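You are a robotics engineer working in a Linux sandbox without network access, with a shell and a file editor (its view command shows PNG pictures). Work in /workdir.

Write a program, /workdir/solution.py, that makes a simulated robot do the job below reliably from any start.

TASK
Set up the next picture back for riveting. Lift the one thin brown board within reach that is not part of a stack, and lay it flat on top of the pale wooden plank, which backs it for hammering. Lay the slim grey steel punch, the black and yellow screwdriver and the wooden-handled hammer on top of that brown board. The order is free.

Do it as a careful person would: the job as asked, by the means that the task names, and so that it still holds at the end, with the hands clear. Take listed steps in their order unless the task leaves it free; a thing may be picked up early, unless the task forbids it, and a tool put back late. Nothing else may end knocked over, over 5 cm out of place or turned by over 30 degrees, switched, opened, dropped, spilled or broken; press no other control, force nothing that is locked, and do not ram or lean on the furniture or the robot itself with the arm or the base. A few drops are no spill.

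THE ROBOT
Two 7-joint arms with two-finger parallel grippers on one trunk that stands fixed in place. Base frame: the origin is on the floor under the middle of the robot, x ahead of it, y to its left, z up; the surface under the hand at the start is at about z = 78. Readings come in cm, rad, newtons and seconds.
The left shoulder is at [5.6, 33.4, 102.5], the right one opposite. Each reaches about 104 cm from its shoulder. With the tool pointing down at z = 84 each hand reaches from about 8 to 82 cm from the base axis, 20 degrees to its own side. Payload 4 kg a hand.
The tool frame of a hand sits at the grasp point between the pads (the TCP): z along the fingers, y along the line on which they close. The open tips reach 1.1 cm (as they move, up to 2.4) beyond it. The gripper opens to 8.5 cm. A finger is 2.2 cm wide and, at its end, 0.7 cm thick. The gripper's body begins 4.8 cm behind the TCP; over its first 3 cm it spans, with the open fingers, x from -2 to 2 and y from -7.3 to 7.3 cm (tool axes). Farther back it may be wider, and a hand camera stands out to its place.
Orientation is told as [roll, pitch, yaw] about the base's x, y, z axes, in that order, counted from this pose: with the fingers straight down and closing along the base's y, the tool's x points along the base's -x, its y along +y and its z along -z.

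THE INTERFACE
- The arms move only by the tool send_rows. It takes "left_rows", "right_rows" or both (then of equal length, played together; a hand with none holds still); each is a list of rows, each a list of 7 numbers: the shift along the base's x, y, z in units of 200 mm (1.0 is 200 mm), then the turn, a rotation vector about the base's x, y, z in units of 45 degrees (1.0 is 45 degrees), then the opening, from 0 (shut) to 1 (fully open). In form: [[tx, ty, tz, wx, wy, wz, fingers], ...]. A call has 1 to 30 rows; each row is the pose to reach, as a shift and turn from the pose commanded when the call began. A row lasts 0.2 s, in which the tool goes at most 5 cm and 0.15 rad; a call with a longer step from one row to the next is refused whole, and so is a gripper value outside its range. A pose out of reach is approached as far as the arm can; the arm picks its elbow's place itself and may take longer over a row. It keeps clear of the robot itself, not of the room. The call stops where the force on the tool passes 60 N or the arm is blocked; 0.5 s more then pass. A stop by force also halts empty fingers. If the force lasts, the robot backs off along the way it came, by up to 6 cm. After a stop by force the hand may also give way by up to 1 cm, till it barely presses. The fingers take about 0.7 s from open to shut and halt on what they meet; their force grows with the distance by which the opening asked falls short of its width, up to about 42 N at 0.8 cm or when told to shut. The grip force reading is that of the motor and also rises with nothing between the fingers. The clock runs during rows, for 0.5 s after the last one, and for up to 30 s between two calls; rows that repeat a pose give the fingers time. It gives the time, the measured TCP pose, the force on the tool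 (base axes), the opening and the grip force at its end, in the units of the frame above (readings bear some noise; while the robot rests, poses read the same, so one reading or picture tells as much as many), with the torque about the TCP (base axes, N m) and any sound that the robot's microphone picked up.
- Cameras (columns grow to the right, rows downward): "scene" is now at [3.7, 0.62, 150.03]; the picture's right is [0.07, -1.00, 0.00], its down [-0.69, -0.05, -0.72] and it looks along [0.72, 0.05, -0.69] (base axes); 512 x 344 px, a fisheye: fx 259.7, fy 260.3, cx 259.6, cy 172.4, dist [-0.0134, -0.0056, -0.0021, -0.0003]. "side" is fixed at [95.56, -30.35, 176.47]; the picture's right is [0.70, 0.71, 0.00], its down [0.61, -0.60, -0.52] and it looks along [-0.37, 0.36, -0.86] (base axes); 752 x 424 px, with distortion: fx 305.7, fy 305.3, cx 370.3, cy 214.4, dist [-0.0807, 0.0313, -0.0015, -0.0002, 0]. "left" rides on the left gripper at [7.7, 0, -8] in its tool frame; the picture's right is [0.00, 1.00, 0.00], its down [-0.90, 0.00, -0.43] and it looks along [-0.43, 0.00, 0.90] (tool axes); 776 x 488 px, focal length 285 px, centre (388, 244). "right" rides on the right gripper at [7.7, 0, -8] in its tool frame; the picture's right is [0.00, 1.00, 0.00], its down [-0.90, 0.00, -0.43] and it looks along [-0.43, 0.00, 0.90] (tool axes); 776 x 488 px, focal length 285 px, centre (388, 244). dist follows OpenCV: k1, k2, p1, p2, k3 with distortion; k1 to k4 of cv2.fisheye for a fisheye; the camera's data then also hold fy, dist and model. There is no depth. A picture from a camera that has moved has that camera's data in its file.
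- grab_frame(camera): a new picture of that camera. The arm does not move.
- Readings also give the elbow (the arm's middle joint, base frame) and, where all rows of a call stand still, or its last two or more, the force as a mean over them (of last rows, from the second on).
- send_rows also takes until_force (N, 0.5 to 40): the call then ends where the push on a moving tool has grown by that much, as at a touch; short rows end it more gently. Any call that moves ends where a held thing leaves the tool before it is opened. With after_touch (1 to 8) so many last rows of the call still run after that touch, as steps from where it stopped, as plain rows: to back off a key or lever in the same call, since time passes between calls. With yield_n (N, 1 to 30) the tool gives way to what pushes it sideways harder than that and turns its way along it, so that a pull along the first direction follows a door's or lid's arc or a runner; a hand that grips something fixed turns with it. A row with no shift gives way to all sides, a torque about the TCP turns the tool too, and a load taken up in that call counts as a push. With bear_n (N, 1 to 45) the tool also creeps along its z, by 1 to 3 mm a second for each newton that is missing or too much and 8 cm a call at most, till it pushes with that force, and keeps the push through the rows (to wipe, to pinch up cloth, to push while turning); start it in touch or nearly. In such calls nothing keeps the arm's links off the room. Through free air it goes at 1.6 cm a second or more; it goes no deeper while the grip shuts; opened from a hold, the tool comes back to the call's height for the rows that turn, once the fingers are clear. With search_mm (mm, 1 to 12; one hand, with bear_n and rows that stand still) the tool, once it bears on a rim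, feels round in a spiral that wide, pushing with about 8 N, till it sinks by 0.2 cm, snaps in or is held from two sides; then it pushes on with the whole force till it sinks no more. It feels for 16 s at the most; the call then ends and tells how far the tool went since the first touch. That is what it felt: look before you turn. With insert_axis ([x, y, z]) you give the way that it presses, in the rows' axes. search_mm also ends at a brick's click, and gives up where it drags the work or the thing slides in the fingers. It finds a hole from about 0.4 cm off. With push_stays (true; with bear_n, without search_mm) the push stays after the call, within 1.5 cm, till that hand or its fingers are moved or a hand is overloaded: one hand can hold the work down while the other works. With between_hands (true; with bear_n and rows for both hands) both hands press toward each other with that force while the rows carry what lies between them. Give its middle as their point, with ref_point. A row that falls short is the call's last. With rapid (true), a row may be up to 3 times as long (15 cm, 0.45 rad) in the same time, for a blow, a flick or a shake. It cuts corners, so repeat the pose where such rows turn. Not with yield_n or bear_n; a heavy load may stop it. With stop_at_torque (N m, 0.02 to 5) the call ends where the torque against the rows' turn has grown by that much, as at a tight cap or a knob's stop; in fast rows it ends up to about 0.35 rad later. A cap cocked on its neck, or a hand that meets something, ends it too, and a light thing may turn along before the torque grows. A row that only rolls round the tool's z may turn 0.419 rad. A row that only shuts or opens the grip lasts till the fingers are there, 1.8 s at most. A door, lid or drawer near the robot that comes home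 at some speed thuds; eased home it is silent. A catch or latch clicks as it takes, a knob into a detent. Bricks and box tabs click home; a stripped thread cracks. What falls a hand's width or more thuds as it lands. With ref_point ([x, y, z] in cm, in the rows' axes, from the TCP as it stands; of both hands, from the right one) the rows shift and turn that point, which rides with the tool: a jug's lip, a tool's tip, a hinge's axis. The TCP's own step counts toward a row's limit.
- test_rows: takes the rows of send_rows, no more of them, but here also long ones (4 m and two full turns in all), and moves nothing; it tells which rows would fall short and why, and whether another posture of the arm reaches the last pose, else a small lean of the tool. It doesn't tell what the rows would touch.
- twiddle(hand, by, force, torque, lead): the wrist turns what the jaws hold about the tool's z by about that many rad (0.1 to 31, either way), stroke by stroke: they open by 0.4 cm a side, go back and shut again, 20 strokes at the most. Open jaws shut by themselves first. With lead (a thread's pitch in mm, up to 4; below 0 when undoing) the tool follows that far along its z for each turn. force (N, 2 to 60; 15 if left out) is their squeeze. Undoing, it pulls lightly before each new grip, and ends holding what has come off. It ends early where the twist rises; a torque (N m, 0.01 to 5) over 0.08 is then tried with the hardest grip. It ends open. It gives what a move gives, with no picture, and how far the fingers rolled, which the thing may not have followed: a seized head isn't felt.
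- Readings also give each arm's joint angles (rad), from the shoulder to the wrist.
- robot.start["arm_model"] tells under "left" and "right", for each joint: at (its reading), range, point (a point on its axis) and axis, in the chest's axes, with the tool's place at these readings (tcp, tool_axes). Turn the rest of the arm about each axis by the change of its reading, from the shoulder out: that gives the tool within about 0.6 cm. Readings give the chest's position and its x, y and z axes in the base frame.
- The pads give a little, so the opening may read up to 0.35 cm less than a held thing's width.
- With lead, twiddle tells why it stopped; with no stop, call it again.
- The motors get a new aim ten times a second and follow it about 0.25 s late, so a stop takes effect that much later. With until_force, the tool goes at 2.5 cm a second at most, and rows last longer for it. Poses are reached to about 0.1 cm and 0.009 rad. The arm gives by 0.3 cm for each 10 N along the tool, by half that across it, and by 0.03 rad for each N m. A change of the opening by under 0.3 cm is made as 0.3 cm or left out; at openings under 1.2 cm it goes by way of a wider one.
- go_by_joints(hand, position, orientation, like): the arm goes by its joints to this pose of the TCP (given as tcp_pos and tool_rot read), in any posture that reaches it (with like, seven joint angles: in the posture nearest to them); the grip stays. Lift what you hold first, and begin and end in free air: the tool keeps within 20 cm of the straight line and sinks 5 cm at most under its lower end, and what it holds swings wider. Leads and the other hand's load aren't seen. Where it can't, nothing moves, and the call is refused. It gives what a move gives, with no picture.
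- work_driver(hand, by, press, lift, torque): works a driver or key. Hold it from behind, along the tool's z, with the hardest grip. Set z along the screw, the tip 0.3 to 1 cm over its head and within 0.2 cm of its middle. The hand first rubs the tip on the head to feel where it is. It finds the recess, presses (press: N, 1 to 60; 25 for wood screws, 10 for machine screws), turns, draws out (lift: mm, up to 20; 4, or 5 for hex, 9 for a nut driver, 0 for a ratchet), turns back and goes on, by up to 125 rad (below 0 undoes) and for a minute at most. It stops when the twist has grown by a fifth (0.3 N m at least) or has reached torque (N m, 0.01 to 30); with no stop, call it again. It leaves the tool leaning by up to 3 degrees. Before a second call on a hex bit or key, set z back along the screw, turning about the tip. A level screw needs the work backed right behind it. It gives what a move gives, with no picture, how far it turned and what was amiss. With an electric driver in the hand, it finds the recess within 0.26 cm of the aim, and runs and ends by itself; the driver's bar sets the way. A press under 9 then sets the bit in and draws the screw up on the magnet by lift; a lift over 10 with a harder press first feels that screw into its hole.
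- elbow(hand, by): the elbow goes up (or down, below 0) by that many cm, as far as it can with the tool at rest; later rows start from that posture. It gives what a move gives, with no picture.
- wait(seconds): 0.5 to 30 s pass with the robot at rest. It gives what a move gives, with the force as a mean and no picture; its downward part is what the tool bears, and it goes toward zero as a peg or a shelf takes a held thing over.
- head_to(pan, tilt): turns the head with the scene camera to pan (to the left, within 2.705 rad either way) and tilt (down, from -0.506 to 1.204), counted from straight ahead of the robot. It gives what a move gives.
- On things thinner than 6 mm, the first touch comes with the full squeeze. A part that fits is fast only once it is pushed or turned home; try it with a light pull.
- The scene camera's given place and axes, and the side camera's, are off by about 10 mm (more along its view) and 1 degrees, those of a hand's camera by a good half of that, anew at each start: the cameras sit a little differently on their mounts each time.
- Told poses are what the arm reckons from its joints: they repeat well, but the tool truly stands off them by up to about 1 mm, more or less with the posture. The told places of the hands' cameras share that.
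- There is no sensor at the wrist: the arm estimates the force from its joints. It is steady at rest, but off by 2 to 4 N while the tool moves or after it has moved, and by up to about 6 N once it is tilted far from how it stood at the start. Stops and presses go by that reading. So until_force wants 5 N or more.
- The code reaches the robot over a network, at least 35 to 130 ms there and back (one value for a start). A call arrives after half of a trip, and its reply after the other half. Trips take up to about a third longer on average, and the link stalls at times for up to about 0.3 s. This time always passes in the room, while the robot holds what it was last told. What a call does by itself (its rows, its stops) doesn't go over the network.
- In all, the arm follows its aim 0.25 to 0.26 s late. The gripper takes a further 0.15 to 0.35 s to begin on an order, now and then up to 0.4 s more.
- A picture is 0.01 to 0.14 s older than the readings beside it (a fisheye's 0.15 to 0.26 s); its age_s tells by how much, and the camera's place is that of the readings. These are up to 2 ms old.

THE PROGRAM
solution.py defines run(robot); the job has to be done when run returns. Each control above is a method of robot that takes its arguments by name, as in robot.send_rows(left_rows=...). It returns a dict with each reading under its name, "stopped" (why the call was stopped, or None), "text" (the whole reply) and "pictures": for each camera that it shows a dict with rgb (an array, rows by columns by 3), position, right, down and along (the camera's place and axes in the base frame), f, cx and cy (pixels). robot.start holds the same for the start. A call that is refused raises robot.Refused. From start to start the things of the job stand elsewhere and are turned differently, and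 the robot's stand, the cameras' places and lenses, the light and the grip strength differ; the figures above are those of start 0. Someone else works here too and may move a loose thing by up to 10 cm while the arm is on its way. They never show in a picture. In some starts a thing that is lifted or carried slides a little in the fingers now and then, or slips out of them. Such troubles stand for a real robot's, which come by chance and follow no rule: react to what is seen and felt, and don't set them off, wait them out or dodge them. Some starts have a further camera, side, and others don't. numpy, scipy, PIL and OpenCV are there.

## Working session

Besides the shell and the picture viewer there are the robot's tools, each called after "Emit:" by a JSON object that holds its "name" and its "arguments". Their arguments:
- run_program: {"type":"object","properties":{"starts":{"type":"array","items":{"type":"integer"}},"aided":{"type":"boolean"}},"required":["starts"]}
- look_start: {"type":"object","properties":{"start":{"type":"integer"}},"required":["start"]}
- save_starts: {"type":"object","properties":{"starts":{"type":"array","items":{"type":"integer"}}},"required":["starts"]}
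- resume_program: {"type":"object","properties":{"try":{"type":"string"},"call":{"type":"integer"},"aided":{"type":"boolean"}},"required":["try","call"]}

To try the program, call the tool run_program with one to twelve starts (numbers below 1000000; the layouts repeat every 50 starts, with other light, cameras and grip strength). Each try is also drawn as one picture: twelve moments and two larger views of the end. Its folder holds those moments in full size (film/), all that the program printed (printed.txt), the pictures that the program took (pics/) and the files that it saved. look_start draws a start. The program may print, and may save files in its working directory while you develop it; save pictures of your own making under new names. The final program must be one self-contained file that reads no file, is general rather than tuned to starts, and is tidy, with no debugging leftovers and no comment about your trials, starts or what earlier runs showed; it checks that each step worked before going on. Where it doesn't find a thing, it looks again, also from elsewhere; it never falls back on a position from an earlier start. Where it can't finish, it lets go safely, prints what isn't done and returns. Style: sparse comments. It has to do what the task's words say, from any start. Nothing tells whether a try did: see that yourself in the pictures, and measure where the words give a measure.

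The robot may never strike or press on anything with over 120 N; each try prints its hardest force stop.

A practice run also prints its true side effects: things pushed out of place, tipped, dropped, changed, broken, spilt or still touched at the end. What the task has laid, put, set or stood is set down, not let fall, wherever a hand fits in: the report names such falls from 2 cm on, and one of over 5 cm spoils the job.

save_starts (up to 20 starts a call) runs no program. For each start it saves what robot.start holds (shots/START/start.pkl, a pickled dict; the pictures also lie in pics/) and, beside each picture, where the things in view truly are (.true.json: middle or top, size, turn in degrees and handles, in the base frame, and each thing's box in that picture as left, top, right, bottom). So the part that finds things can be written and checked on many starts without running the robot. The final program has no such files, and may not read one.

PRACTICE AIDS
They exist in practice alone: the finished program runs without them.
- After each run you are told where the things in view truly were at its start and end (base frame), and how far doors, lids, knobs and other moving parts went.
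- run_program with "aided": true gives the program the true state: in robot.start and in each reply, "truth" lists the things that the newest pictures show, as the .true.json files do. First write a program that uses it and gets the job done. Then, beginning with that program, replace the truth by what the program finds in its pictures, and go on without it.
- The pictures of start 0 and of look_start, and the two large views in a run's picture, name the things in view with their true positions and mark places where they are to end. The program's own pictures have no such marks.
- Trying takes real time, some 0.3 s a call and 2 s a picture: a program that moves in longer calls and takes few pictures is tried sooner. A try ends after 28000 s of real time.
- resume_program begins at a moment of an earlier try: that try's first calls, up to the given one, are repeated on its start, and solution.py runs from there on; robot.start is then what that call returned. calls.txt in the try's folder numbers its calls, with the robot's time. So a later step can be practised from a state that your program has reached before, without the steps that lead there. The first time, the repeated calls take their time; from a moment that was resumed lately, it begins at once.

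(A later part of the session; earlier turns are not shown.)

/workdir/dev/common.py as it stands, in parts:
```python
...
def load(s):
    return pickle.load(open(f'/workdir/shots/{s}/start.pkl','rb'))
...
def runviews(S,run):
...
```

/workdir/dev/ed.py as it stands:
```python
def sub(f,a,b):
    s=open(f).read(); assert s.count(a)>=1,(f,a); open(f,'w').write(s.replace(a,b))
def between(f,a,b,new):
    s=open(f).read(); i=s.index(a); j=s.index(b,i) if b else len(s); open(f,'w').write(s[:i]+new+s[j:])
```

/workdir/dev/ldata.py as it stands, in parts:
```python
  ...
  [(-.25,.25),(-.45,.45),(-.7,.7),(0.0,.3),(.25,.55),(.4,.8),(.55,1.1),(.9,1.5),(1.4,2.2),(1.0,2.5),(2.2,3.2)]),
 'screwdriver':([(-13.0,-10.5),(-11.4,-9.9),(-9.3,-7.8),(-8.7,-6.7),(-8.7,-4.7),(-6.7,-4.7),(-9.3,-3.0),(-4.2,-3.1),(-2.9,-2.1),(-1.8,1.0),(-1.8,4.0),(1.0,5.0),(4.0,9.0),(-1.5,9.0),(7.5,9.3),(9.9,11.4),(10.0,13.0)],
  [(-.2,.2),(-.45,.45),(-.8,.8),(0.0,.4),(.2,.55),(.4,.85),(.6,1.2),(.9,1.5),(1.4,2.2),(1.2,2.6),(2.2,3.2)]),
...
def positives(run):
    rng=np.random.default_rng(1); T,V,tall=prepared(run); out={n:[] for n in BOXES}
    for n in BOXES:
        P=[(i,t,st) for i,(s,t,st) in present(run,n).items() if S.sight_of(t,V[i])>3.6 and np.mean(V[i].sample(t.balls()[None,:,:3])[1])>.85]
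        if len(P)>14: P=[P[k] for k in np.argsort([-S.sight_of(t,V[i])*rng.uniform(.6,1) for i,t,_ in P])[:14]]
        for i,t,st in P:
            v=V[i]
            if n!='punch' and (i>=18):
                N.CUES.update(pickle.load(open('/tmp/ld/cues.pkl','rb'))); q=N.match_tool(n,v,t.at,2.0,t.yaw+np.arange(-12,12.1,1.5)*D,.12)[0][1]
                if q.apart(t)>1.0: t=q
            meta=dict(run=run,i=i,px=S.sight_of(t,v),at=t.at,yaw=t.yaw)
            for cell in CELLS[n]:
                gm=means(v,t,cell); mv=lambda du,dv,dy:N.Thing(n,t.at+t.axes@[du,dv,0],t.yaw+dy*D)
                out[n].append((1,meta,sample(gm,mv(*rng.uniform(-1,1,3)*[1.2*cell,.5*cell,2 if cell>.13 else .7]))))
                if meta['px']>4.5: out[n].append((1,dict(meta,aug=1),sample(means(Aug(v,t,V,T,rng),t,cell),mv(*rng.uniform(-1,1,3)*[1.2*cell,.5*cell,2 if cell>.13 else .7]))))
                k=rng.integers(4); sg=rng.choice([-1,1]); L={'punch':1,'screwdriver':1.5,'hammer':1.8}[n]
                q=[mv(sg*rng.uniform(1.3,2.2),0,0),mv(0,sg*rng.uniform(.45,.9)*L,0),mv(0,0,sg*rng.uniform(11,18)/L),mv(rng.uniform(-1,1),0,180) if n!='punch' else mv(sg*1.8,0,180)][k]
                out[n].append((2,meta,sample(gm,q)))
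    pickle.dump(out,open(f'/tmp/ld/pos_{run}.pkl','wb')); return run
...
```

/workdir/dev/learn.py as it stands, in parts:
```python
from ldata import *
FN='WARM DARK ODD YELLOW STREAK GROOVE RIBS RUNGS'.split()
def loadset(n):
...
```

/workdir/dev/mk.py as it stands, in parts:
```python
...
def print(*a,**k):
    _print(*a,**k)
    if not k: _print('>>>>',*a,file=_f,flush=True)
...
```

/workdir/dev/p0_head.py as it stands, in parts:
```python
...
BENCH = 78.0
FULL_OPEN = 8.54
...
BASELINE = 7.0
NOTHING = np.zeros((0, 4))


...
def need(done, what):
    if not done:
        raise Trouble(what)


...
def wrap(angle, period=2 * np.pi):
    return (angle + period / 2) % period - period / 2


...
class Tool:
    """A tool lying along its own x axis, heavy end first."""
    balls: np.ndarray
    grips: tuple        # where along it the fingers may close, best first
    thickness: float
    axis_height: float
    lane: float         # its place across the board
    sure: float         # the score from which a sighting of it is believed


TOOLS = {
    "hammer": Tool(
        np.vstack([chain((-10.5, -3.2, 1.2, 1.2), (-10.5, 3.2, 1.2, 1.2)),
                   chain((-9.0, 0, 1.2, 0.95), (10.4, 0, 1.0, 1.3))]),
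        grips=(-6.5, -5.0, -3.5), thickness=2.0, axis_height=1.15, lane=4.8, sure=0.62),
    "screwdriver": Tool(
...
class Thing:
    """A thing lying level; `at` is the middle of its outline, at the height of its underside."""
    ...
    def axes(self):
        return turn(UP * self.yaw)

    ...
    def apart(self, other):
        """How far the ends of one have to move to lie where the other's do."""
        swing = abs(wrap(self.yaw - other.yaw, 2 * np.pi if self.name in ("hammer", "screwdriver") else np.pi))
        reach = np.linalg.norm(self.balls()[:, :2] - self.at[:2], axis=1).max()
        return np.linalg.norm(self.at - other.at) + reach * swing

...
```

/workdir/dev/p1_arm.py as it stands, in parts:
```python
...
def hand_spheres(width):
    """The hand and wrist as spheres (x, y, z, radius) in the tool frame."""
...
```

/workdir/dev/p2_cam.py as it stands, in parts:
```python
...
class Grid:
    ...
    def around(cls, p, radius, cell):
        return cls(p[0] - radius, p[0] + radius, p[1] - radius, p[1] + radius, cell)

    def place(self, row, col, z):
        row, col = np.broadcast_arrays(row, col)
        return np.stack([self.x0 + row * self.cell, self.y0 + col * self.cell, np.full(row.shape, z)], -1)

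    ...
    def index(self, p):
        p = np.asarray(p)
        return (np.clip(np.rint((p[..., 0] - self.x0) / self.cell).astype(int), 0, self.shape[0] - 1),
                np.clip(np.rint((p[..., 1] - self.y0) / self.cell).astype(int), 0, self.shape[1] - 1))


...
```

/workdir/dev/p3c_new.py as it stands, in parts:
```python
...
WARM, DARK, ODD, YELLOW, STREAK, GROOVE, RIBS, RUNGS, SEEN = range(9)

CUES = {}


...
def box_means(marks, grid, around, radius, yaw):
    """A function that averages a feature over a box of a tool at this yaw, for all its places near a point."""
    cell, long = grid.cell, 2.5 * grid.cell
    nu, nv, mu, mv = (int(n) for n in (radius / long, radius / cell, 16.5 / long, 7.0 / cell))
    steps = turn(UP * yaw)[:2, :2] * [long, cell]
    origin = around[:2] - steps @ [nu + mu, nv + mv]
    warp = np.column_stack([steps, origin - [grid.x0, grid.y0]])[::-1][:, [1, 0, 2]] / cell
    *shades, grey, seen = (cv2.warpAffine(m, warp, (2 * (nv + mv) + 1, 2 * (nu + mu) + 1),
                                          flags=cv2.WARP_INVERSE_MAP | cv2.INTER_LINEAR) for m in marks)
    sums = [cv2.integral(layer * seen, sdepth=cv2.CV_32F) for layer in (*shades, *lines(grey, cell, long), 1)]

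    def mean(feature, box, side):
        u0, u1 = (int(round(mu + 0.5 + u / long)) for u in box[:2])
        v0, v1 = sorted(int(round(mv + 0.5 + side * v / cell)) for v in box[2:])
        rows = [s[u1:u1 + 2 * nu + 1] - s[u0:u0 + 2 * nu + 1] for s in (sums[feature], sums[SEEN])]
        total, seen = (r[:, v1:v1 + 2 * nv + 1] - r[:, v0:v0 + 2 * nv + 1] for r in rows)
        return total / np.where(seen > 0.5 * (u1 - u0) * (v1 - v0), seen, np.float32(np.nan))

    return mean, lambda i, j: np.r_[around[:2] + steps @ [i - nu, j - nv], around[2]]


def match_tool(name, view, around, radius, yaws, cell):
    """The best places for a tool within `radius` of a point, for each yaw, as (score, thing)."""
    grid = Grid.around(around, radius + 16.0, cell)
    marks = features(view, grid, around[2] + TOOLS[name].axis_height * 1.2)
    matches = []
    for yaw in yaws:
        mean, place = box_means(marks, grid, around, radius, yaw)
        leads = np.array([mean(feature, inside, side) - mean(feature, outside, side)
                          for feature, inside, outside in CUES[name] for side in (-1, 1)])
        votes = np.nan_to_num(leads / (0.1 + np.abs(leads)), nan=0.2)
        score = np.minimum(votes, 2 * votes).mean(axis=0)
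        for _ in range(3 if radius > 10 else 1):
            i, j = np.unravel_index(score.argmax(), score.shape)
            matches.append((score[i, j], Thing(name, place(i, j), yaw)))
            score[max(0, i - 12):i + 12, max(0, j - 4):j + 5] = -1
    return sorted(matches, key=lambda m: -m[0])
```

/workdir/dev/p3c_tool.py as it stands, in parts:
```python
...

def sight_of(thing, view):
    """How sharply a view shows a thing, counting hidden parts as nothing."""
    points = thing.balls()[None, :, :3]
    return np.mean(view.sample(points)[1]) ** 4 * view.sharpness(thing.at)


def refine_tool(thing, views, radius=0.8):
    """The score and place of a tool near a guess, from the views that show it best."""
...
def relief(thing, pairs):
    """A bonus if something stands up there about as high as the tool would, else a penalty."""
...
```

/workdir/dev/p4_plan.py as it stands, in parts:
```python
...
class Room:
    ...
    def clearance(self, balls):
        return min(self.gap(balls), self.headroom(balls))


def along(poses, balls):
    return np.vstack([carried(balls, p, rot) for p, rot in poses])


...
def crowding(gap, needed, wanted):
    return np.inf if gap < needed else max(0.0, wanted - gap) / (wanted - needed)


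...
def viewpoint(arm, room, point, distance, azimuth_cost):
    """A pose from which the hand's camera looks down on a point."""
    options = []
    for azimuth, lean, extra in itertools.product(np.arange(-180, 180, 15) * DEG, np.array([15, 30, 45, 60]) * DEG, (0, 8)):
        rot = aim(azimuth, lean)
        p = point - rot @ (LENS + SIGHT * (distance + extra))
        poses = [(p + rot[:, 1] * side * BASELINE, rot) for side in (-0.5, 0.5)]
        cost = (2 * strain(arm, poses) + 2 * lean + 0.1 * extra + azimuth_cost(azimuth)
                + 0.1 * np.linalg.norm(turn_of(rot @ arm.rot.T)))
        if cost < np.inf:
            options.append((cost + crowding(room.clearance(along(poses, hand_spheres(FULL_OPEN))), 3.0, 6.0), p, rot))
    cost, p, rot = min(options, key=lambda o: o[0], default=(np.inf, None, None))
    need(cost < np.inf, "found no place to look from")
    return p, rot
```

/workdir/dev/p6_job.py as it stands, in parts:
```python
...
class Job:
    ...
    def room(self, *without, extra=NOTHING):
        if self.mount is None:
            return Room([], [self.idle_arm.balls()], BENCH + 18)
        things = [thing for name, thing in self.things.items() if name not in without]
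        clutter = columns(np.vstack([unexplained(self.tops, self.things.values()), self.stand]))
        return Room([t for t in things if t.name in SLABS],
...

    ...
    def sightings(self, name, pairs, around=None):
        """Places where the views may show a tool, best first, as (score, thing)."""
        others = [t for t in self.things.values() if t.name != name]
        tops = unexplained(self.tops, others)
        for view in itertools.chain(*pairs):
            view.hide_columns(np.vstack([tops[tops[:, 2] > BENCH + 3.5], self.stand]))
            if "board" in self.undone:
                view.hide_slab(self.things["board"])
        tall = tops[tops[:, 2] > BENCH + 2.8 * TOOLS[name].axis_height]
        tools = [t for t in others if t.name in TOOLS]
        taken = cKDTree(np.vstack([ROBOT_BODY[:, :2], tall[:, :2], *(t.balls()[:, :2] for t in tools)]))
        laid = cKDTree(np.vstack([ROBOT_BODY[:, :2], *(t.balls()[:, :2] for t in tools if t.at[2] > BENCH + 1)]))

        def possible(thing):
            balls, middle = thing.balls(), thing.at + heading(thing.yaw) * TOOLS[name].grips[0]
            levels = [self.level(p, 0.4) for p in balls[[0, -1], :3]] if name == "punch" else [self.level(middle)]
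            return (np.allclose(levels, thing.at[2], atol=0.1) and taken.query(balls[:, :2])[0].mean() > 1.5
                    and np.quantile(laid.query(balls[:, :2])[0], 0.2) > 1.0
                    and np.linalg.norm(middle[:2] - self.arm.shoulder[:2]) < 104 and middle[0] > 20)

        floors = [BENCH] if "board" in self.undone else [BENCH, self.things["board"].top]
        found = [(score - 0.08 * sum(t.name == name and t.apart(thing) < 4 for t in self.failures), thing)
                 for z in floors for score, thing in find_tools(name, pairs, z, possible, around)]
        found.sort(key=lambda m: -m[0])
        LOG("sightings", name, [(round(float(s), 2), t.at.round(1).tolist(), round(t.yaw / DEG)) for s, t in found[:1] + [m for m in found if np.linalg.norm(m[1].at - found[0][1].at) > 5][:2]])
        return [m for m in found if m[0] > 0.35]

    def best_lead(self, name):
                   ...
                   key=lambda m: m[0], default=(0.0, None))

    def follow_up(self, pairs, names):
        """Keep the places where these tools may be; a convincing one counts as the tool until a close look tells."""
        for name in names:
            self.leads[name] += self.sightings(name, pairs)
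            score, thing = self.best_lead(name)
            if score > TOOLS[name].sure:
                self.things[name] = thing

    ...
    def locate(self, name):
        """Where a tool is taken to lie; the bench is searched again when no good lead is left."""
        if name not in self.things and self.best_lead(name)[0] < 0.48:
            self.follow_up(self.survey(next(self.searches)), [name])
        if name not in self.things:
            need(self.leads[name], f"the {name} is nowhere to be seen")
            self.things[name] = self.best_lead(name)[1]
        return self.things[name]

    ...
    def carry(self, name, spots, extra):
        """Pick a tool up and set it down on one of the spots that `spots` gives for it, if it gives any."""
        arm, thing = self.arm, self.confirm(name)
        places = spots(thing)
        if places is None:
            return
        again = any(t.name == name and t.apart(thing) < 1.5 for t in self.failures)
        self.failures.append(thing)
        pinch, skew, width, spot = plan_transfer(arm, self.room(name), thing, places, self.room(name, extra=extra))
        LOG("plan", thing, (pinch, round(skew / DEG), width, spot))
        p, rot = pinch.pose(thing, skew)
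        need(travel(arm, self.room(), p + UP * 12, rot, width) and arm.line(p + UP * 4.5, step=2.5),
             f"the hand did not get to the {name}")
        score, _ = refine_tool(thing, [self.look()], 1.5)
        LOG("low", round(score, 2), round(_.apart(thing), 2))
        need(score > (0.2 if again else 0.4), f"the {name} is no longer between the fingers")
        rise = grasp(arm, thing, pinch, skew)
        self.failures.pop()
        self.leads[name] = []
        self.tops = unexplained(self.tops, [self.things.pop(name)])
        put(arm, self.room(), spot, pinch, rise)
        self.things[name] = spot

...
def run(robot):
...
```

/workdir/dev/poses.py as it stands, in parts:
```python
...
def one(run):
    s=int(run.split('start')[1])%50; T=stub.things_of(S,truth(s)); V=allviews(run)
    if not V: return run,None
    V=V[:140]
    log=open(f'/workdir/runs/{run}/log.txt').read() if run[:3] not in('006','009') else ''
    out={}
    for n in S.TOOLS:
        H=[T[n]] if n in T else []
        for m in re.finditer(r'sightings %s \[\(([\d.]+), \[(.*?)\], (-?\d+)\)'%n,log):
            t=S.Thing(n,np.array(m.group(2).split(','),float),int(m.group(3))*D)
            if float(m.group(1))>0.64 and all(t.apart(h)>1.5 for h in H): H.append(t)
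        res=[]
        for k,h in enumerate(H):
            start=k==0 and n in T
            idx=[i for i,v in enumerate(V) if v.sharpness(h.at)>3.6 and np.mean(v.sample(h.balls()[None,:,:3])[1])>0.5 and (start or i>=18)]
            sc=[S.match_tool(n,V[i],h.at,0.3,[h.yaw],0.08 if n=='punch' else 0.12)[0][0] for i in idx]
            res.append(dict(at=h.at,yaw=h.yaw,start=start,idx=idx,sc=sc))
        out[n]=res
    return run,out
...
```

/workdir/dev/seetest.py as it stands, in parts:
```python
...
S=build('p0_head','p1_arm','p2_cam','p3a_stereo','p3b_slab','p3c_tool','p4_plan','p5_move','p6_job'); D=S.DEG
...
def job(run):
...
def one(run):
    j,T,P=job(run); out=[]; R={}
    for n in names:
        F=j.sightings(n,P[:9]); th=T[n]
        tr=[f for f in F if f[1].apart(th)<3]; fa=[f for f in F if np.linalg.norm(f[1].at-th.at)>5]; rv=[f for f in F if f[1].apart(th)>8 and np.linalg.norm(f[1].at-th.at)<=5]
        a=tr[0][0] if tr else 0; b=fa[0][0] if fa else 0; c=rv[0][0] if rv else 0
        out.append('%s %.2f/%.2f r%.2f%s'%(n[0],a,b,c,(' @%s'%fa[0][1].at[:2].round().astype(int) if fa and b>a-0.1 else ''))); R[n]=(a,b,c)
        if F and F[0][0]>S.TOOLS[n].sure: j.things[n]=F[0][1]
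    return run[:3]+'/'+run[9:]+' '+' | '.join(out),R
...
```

View /tmp/crops.png

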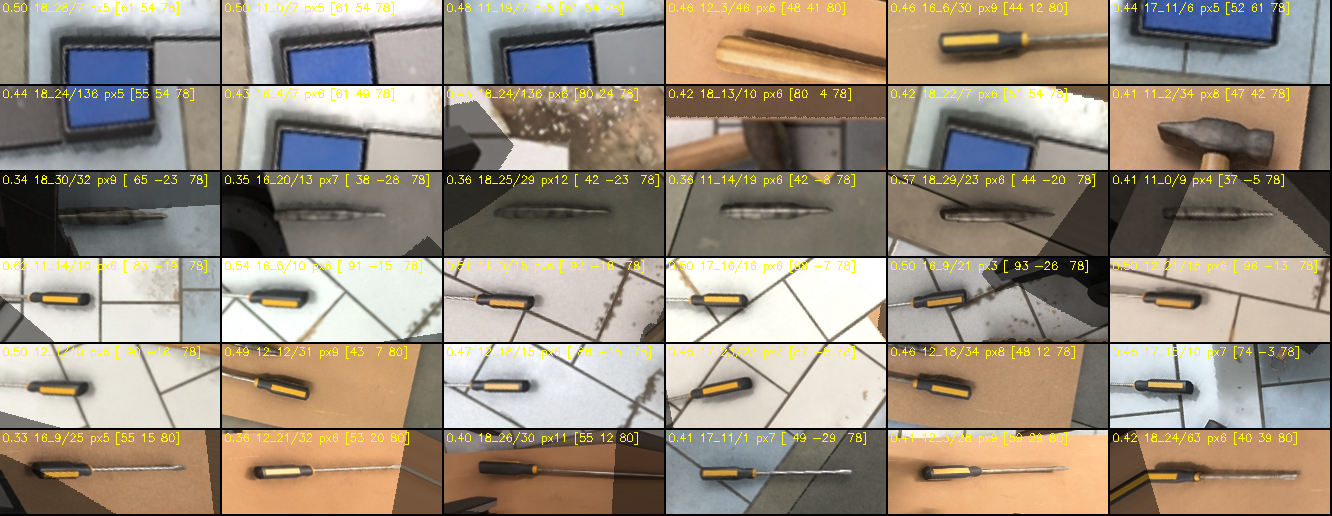

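```bash
cd /workdir/dev; cat > mkcues.py <<'E'
import pickle
cues=pickle.load(open('/tmp/ld/cues.pkl','rb')); pickle.dump(cues,open('/workdir/dev/cues.pkl','wb'))
FN='WARM DARK ODD YELLOW STREAK GROOVE RIBS RUNGS'.split(); t='CUES = {\n'
for n in ('hammer','screwdriver','punch'):
    t+=f'    "{n}": [\n'+''.join(f'        ({FN[f]}, {tuple(map(float,a))}, {tuple(map(float,b))}),\n' for f,a,b in cues[n])[:-2]+'],\n'
t+='}\n'
new=open('p3c_new.py').read(); old=open('p3c_old.py').read()
head='''# Each cue says that a feature is stronger in the first box than in the second, on either side of the tool.
# A box is (from, to) along the tool and (from, to) across it.
'''
cur=open('p3c_tool.py').read()
open('p3c_tool.py','w').write(new.replace('CUES = {}\n',head+t)+'\n\n'+cur[cur.index('def sight_of'):])
E
python mkcues.py; sed -n 8,62p p3c_tool.py; cat > seeall.py <<'E'
# full sighting chain: survey, close looks, low looks and final looks
from poses import *
from ldata import present
def one(run):
    j,T,P=job(run); R={}; txt=[]
    V=[v for p in P for v in p]
    for n in S.TOOLS:
        F=j.sightings(n,P[:9]); th=T[n]
        tr=[f for f in F if f[1].apart(th)<3 or n=='punch' and np.linalg.norm(f[1].at-th.at)<2]; fa=[f for f in F if np.linalg.norm(f[1].at-th.at)>5]
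        a=tr[0][0] if tr else 0; b=fa[0][0] if fa else 0; e=(tr[0][1].at-th.at)@th.axes if tr else np.zeros(3)
        R[n]=(a,b,abs(e[0]),abs(e[1]),abs(S.wrap(tr[0][1].yaw-th.yaw,np.pi))/D if tr else 0)
        txt.append('%s %.2f/%.2f%s'%(n[0],a,b,(' @%s'%fa[0][1].at[:2].round().astype(int) if fa and b>a-0.15 else '')))
        if F and F[0][0]>0.5: j.things[n]=F[0][1]
    return run[:3]+'/'+run[9:]+' '+' | '.join(txt),R
if __name__=='__main__':
    from multiprocessing import Pool
    cv2.setNumThreads(1); A=[]; U={}
    for a in sys.argv[1:]:
        for r in sorted(glob.glob(f'/workdir/runs/{a}*')): U[r.split('start')[1]]=os.path.basename(r)
    with Pool(2) as p:
        for l,R in p.imap(one,list(U.values())):
            if '@' in l or min(r[0] for r in R.values())<.55: print(l,flush=True)
            A.append(R)
    for n in S.TOOLS:
        a=np.array([r[n] for r in A]); print(n,'true',np.percentile(a[:,0],[0,10,50]),'false',np.percentile(a[:,1],[50,90,100]),'err',a[:,2:].mean(0),a[:,2:].max(0))
E
sed -i 's/if m\[0\] > 0.35\]/if m[0] > 0.25]/' p6_job.py; time timeout 570 python seeall.py 009 011 012 016 017 018
```

```text
# A box is (from, to) along the tool and (from, to) across it.
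CUES = {
    "hammer": [
        (WARM, (-9.2, -7.0, -0.8, 0.8), (-9.2, -7.0, 1.5, 2.5)),
        (WARM, (-9.2, -7.0, 0.0, 0.7), (-11.3, -9.6, 0.0, 0.7)),
        (WARM, (-9.2, -7.0, 5.0, 6.5), (-9.2, -7.0, 1.5, 2.5)),
        (WARM, (1.0, 6.0, 0.6, 1.2), (-13.5, -12.1, 0.6, 1.2)),
        (WARM, (1.0, 6.0, 0.6, 1.2), (1.0, 6.0, 1.5, 2.5)),
        (WARM, (1.0, 11.4, 0.6, 1.2), (1.0, 11.4, 1.5, 2.5)),
        (WARM, (9.5, 11.5, 0.6, 1.2), (-11.3, -9.6, 0.6, 1.2)),
        (DARK, (-11.3, -9.6, 1.2, 3.4), (-8.0, -6.0, 1.2, 3.4)),
        (DARK, (-11.3, -9.6, 2.4, 3.4), (-13.5, -12.1, 2.4, 3.4)),
        (DARK, (-11.3, -9.6, 3.2, 4.4), (9.5, 11.5, 3.2, 4.4)),
        (DARK, (-4.0, 1.0, 0.9, 1.7), (-4.0, 1.0, 2.4, 3.4)),
        (ODD, (-4.0, 1.0, 0.6, 1.2), (12.0, 13.5, 0.6, 1.2)),
        (ODD, (9.5, 11.5, 0.9, 1.7), (-13.5, -12.1, 0.9, 1.7)),
        (RIBS, (-9.2, -7.0, 0.6, 1.2), (-11.3, -9.6, 0.6, 1.2)),
        (RUNGS, (-13.5, -12.1, 0.0, 0.7), (-8.0, -6.0, 0.0, 0.7)),
        (RUNGS, (-9.0, -4.0, 1.5, 2.5), (-9.0, -4.0, -0.4, 0.4))],
    "screwdriver": [
        (WARM, (-6.7, -4.7, -0.45, 0.45), (-4.2, -3.1, -0.45, 0.45)),
        (WARM, (-2.9, -2.1, -0.8, 0.8), (-4.2, -3.1, -0.8, 0.8)),
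        (DARK, (-8.7, -4.7, 0.6, 1.2), (-2.9, -2.1, 0.6, 1.2)),
        (ODD, (-8.7, -6.7, 0.4, 0.85), (-2.9, -2.1, 0.4, 0.85)),
        (ODD, (-6.7, -4.7, 0.4, 0.85), (4.0, 9.0, 0.4, 0.85)),
        (ODD, (-2.9, -2.1, 0.0, 0.4), (-11.4, -9.9, 0.0, 0.4)),
        (ODD, (1.0, 5.0, -0.45, 0.45), (1.0, 5.0, 1.2, 2.6)),
        (YELLOW, (-8.7, -4.7, -0.8, 0.8), (-4.2, -3.1, -0.8, 0.8)),
        (YELLOW, (-2.9, -2.1, -0.2, 0.2), (-1.8, 1.0, -0.2, 0.2)),
        (STREAK, (-8.7, -6.7, -0.8, 0.8), (-11.4, -9.9, -0.8, 0.8)),
        (GROOVE, (-6.7, -4.7, 0.6, 1.2), (-6.7, -4.7, 1.4, 2.2)),
        (RIBS, (-8.7, -4.7, -0.45, 0.45), (-8.7, -4.7, 1.2, 2.6)),
        (RIBS, (7.5, 9.3, -0.2, 0.2), (7.5, 9.3, 1.2, 2.6)),
        (RUNGS, (-9.3, -7.8, 0.2, 0.55), (-8.7, -6.7, 0.2, 0.55)),
        (RUNGS, (-2.9, -2.1, -0.8, 0.8), (-8.7, -4.7, -0.8, 0.8)),
        (RUNGS, (-2.9, -2.1, 0.2, 0.55), (-8.7, -6.7, 0.2, 0.55))],
    "punch": [
        (DARK, (-2.2, 0.0, 0.55, 1.1), (-5.3, -4.5, 0.55, 1.1)),
        (DARK, (1.0, 3.0, -0.7, 0.7), (1.0, 3.0, 0.9, 1.5)),
        (DARK, (1.0, 3.0, 0.4, 0.8), (4.9, 6.0, 0.4, 0.8)),
        (ODD, (-2.2, 0.0, 0.4, 0.8), (2.2, 4.4, 0.4, 0.8)),
        (STREAK, (-4.4, -2.2, -0.25, 0.25), (-4.4, -2.2, 0.55, 1.1)),
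        (STREAK, (-4.4, 4.4, -0.25, 0.25), (-5.3, -4.5, -0.25, 0.25)),
        (GROOVE, (-4.4, -3.4, -0.7, 0.7), (4.9, 6.0, -0.7, 0.7)),
        (GROOVE, (1.0, 3.0, 0.25, 0.55), (3.2, 5.2, 0.25, 0.55)),
        (GROOVE, (3.2, 4.4, -0.25, 0.25), (3.2, 4.4, 1.0, 2.5)),
        (RIBS, (-4.4, -3.4, -0.7, 0.7), (3.2, 5.2, -0.7, 0.7)),
        (RIBS, (-2.2, 0.0, 0.0, 0.3), (-2.2, 0.0, 1.0, 2.5)),
        (RIBS, (3.2, 4.4, 0.0, 0.3), (-6.0, -4.9, 0.0, 0.3)),
        (RIBS, (3.2, 4.4, 0.0, 0.3), (4.9, 6.0, 0.0, 0.3)),
        (RIBS, (3.2, 4.4, 0.25, 0.55), (-6.0, -4.9, 0.25, 0.55)),
        (RUNGS, (-2.2, 2.2, -0.25, 0.25), (-2.2, 2.2, 0.55, 1.1)),
        (RUNGS, (0.0, 2.2, 0.0, 0.3), (-2.2, 0.0, 0.0, 0.3))],
}

011/14 h 0.00/0.44 @[61 23] | s 0.82/0.68 @[ 83 -20] | p 0.81/0.50
012/18 h 0.00/0.44 @[ 97 -42] | s 0.74/0.58 | p 0.81/0.45
018/24 h 0.00/0.49 @[ 78 -51] | s 0.80/0.49 | p 0.74/0.49
018/25 h 0.76/0.43 | s 0.78/0.64 @[ 92 -10] | p 0.74/0.48
012/1 h 0.78/0.50 | s 0.73/0.61 @[ 90 -17] | p 0.74/0.53
016/6 h 0.84/0.50 | s 0.73/0.64 @[ 91 -15] | p 0.76/0.52
018/31 h 0.84/0.44 | s 0.73/0.58 @[60 21] | p 0.81/0.47
hammer true [0.   0.64 0.8 ] false [0.45 0.49 0.5 ] err [0.15 0.16 0.74] [0.51 0.42 2.5 ]
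screwdriver true [0.73 0.74 0.8 ] false [0.54 0.6  0.68] err [0.16 0.12 0.91] [0.45 0.35 5.  ]
punch true [0.69 0.73 0.77] false [0.48 0.53 0.55] err [0.15 0.08 0.93] [0.39 0.2  2.5 ]
real	8m38.132s
user	16m30.357s
sys	0m11.308s
```

```bash
cd /workdir/dev; cat > lowtest.py <<'E'
from poses import *
def one(run):
    V,P=runviews(S,run); used={id(v) for p in P for v in p}; out=[]
    L=open(f'/workdir/runs/{run}/log.txt').read().splitlines(); k=0
    for l in L:
        w=l.split()
        if w[1]=='plan':
            m=re.search(r'plan (\w+)\((.*?)\)',l); x=[float(a) for a in m.group(2).split()]; t=S.Thing(m.group(1),np.array(x[:3]),x[3]*D)
        if w[1]=='low':
            while k<len(V) and (id(V[k]) in used or np.linalg.norm(V[k].hand[0]-t.at)>12): k+=1
            if k==len(V): break
            v=V[k]; gap=float(0); s,q=S.refine_tool(t,[v],1.5)
            pair=[p for p in P if V.index(p[0])<k][-1]; c,q2=S.refine_tool(t,pair,.45); c+=S.relief(q2,[pair]); k+=1
            rng=np.random.default_rng(k); far=max(S.refine_tool(S.Thing(t.name,t.at+t.axes@[rng.uniform(-3,3),sg*rng.uniform(3.5,5),0],t.yaw+rng.normal(0,.15)),[v],1.5)[0] for sg in(-1,1))
            out.append((t.name,run,float(w[2]),s,q.apart(t),c,far))
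    return out
if __name__=='__main__':
    from multiprocessing import Pool
    cv2.setNumThreads(1)
    with Pool(2) as p: A=sum(p.map(one,[os.path.basename(r) for a in sys.argv[1:] for r in sorted(glob.glob(f'/workdir/runs/{a}*'))],1),[])
    for n in S.TOOLS:
        a=np.array([x[2:] for x in A if x[0]==n]); ok=a[:,0]>.35
        print(n,len(a),'low there',np.sort(a[ok,1])[:6],np.median(a[ok,1]),'gone',a[~ok,1],'beside',np.sort(a[:,4])[-4:],'close',np.sort(a[:,3])[:6],np.median(a[:,3]))
E
python lowtest.py 012 016 017 018
```

```text
hammer 59 low there [0.41 0.44 0.46 0.47 0.48 0.48] 0.5117892026901245 gone [0.24 0.16 0.16 0.2  0.12 0.13 0.19] beside [0.35 0.36 0.37 0.4 ] close [0.73 0.77 0.78 0.79 0.8  0.8 ] 0.8334965872764587
screwdriver 35 low there [0.55 0.57 0.59 0.6  0.6  0.63] 0.6689654290676117 gone [0.1] beside [0.34 0.34 0.38 0.41] close [0.73 0.79 0.79 0.8  0.81 0.81] 0.83095796585083
punch 31 low there [0.49 0.53 0.58 0.6  0.66 0.66] 0.6784830689430237 gone [] beside [0.34 0.35 0.38 0.4 ] close [0.63 0.66 0.69 0.73 0.74 0.75] 0.8066448736190795
```

```bash
cd /workdir/dev; python - <<'E'
from ed import *
import re
s=open('p0_head.py').read()
s=re.sub(r', sure=[\d.]+','',s); s=s.replace("    sure: float         # the score from which a sighting of it is believed\n","")
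s=s.replace("NOTHING = np.zeros((0, 4))\n","SURVEYED = 56.0     # how far to either side the bench is mapped well\nSURE = 0.6          # the score from which a sighting of a tool is believed\nNOTHING = np.zeros((0, 4))\n")
open('p0_head.py','w').write(s)
sub('p6_job.py','TOOLS[name].sure','SURE')
sub('p6_job.py','if m[0] > 0.25]','if m[0] > 0.35]')
sub('p6_job.py',"""                    and np.linalg.norm(middle[:2] - self.arm.shoulder[:2]) < 104 and middle[0] > 20)""","""                    and np.linalg.norm(middle[:2] - self.arm.shoulder[:2]) < 104
                    and middle[0] > 20 and abs(middle[1]) < SURVEYED + 8)""")
sub('p6_job.py','need(score > (0.2 if again else 0.4)','need(score > (0.25 if again else 0.38)')
sub('p6_job.py','self.best_lead(name)[0] < 0.48','self.best_lead(name)[0] < 0.5')
sub('p4_plan.py',"""            options.append((cost + crowding(room.clearance(along(poses, hand_spheres(FULL_OPEN))), 3.0, 6.0), p, rot))
""","""            hand = along(poses, hand_spheres(FULL_OPEN))
            over_unknown = (hand[:, 2] - hand[:, 3])[np.abs(hand[:, 1]) > SURVEYED].min(initial=np.inf) - BENCH - 16
            options.append((cost + crowding(min(room.clearance(hand), over_unknown), 3.0, 6.0), p, rot))
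""")
for f in ('p3c_tool.py','p3c_new.py'):
    sub(f,'''    """A function that averages a feature over a box of a tool at this yaw, for all its places near a point."""''','''    """For a raster of places of a tool at this yaw: a function that averages a feature over a box, and the places."""''')
    sub(f,"    return mean, lambda i, j: np.r_[around[:2] + steps @ [i - nu, j - nv], around[2]]","    return mean, around[:2] + np.moveaxis(np.mgrid[-nu:nu + 1, -nv:nv + 1], 0, -1) @ steps.T")
    sub(f,"mean, place = box_means","mean, places = box_means")
    sub(f,"Thing(name, place(i, j), yaw)","Thing(name, np.r_[places[i, j], around[2]], yaw)")
sub('seetest.py','S.TOOLS[n].sure','S.SURE')
E
grep -n "sure" p*_*.py; python mk.py; python lowtest.py 018_start3
```

```text
hammer 3 low there [0.5  0.62] 0.5588307231664658 gone [0.19] beside [0.21 0.23 0.24] close [0.78 0.85 0.85] 0.8494020271301269
screwdriver 3 low there [0.65 0.66 0.69] 0.6574603319168091 gone [] beside [0.22 0.25 0.25] close [0.79 0.83 0.85] 0.8341785240173339
punch 2 low there [0.58 0.6 ] 0.5887632966041565 gone [] beside [0.08 0.38] close [0.69 0.82] 0.755614595413208
```

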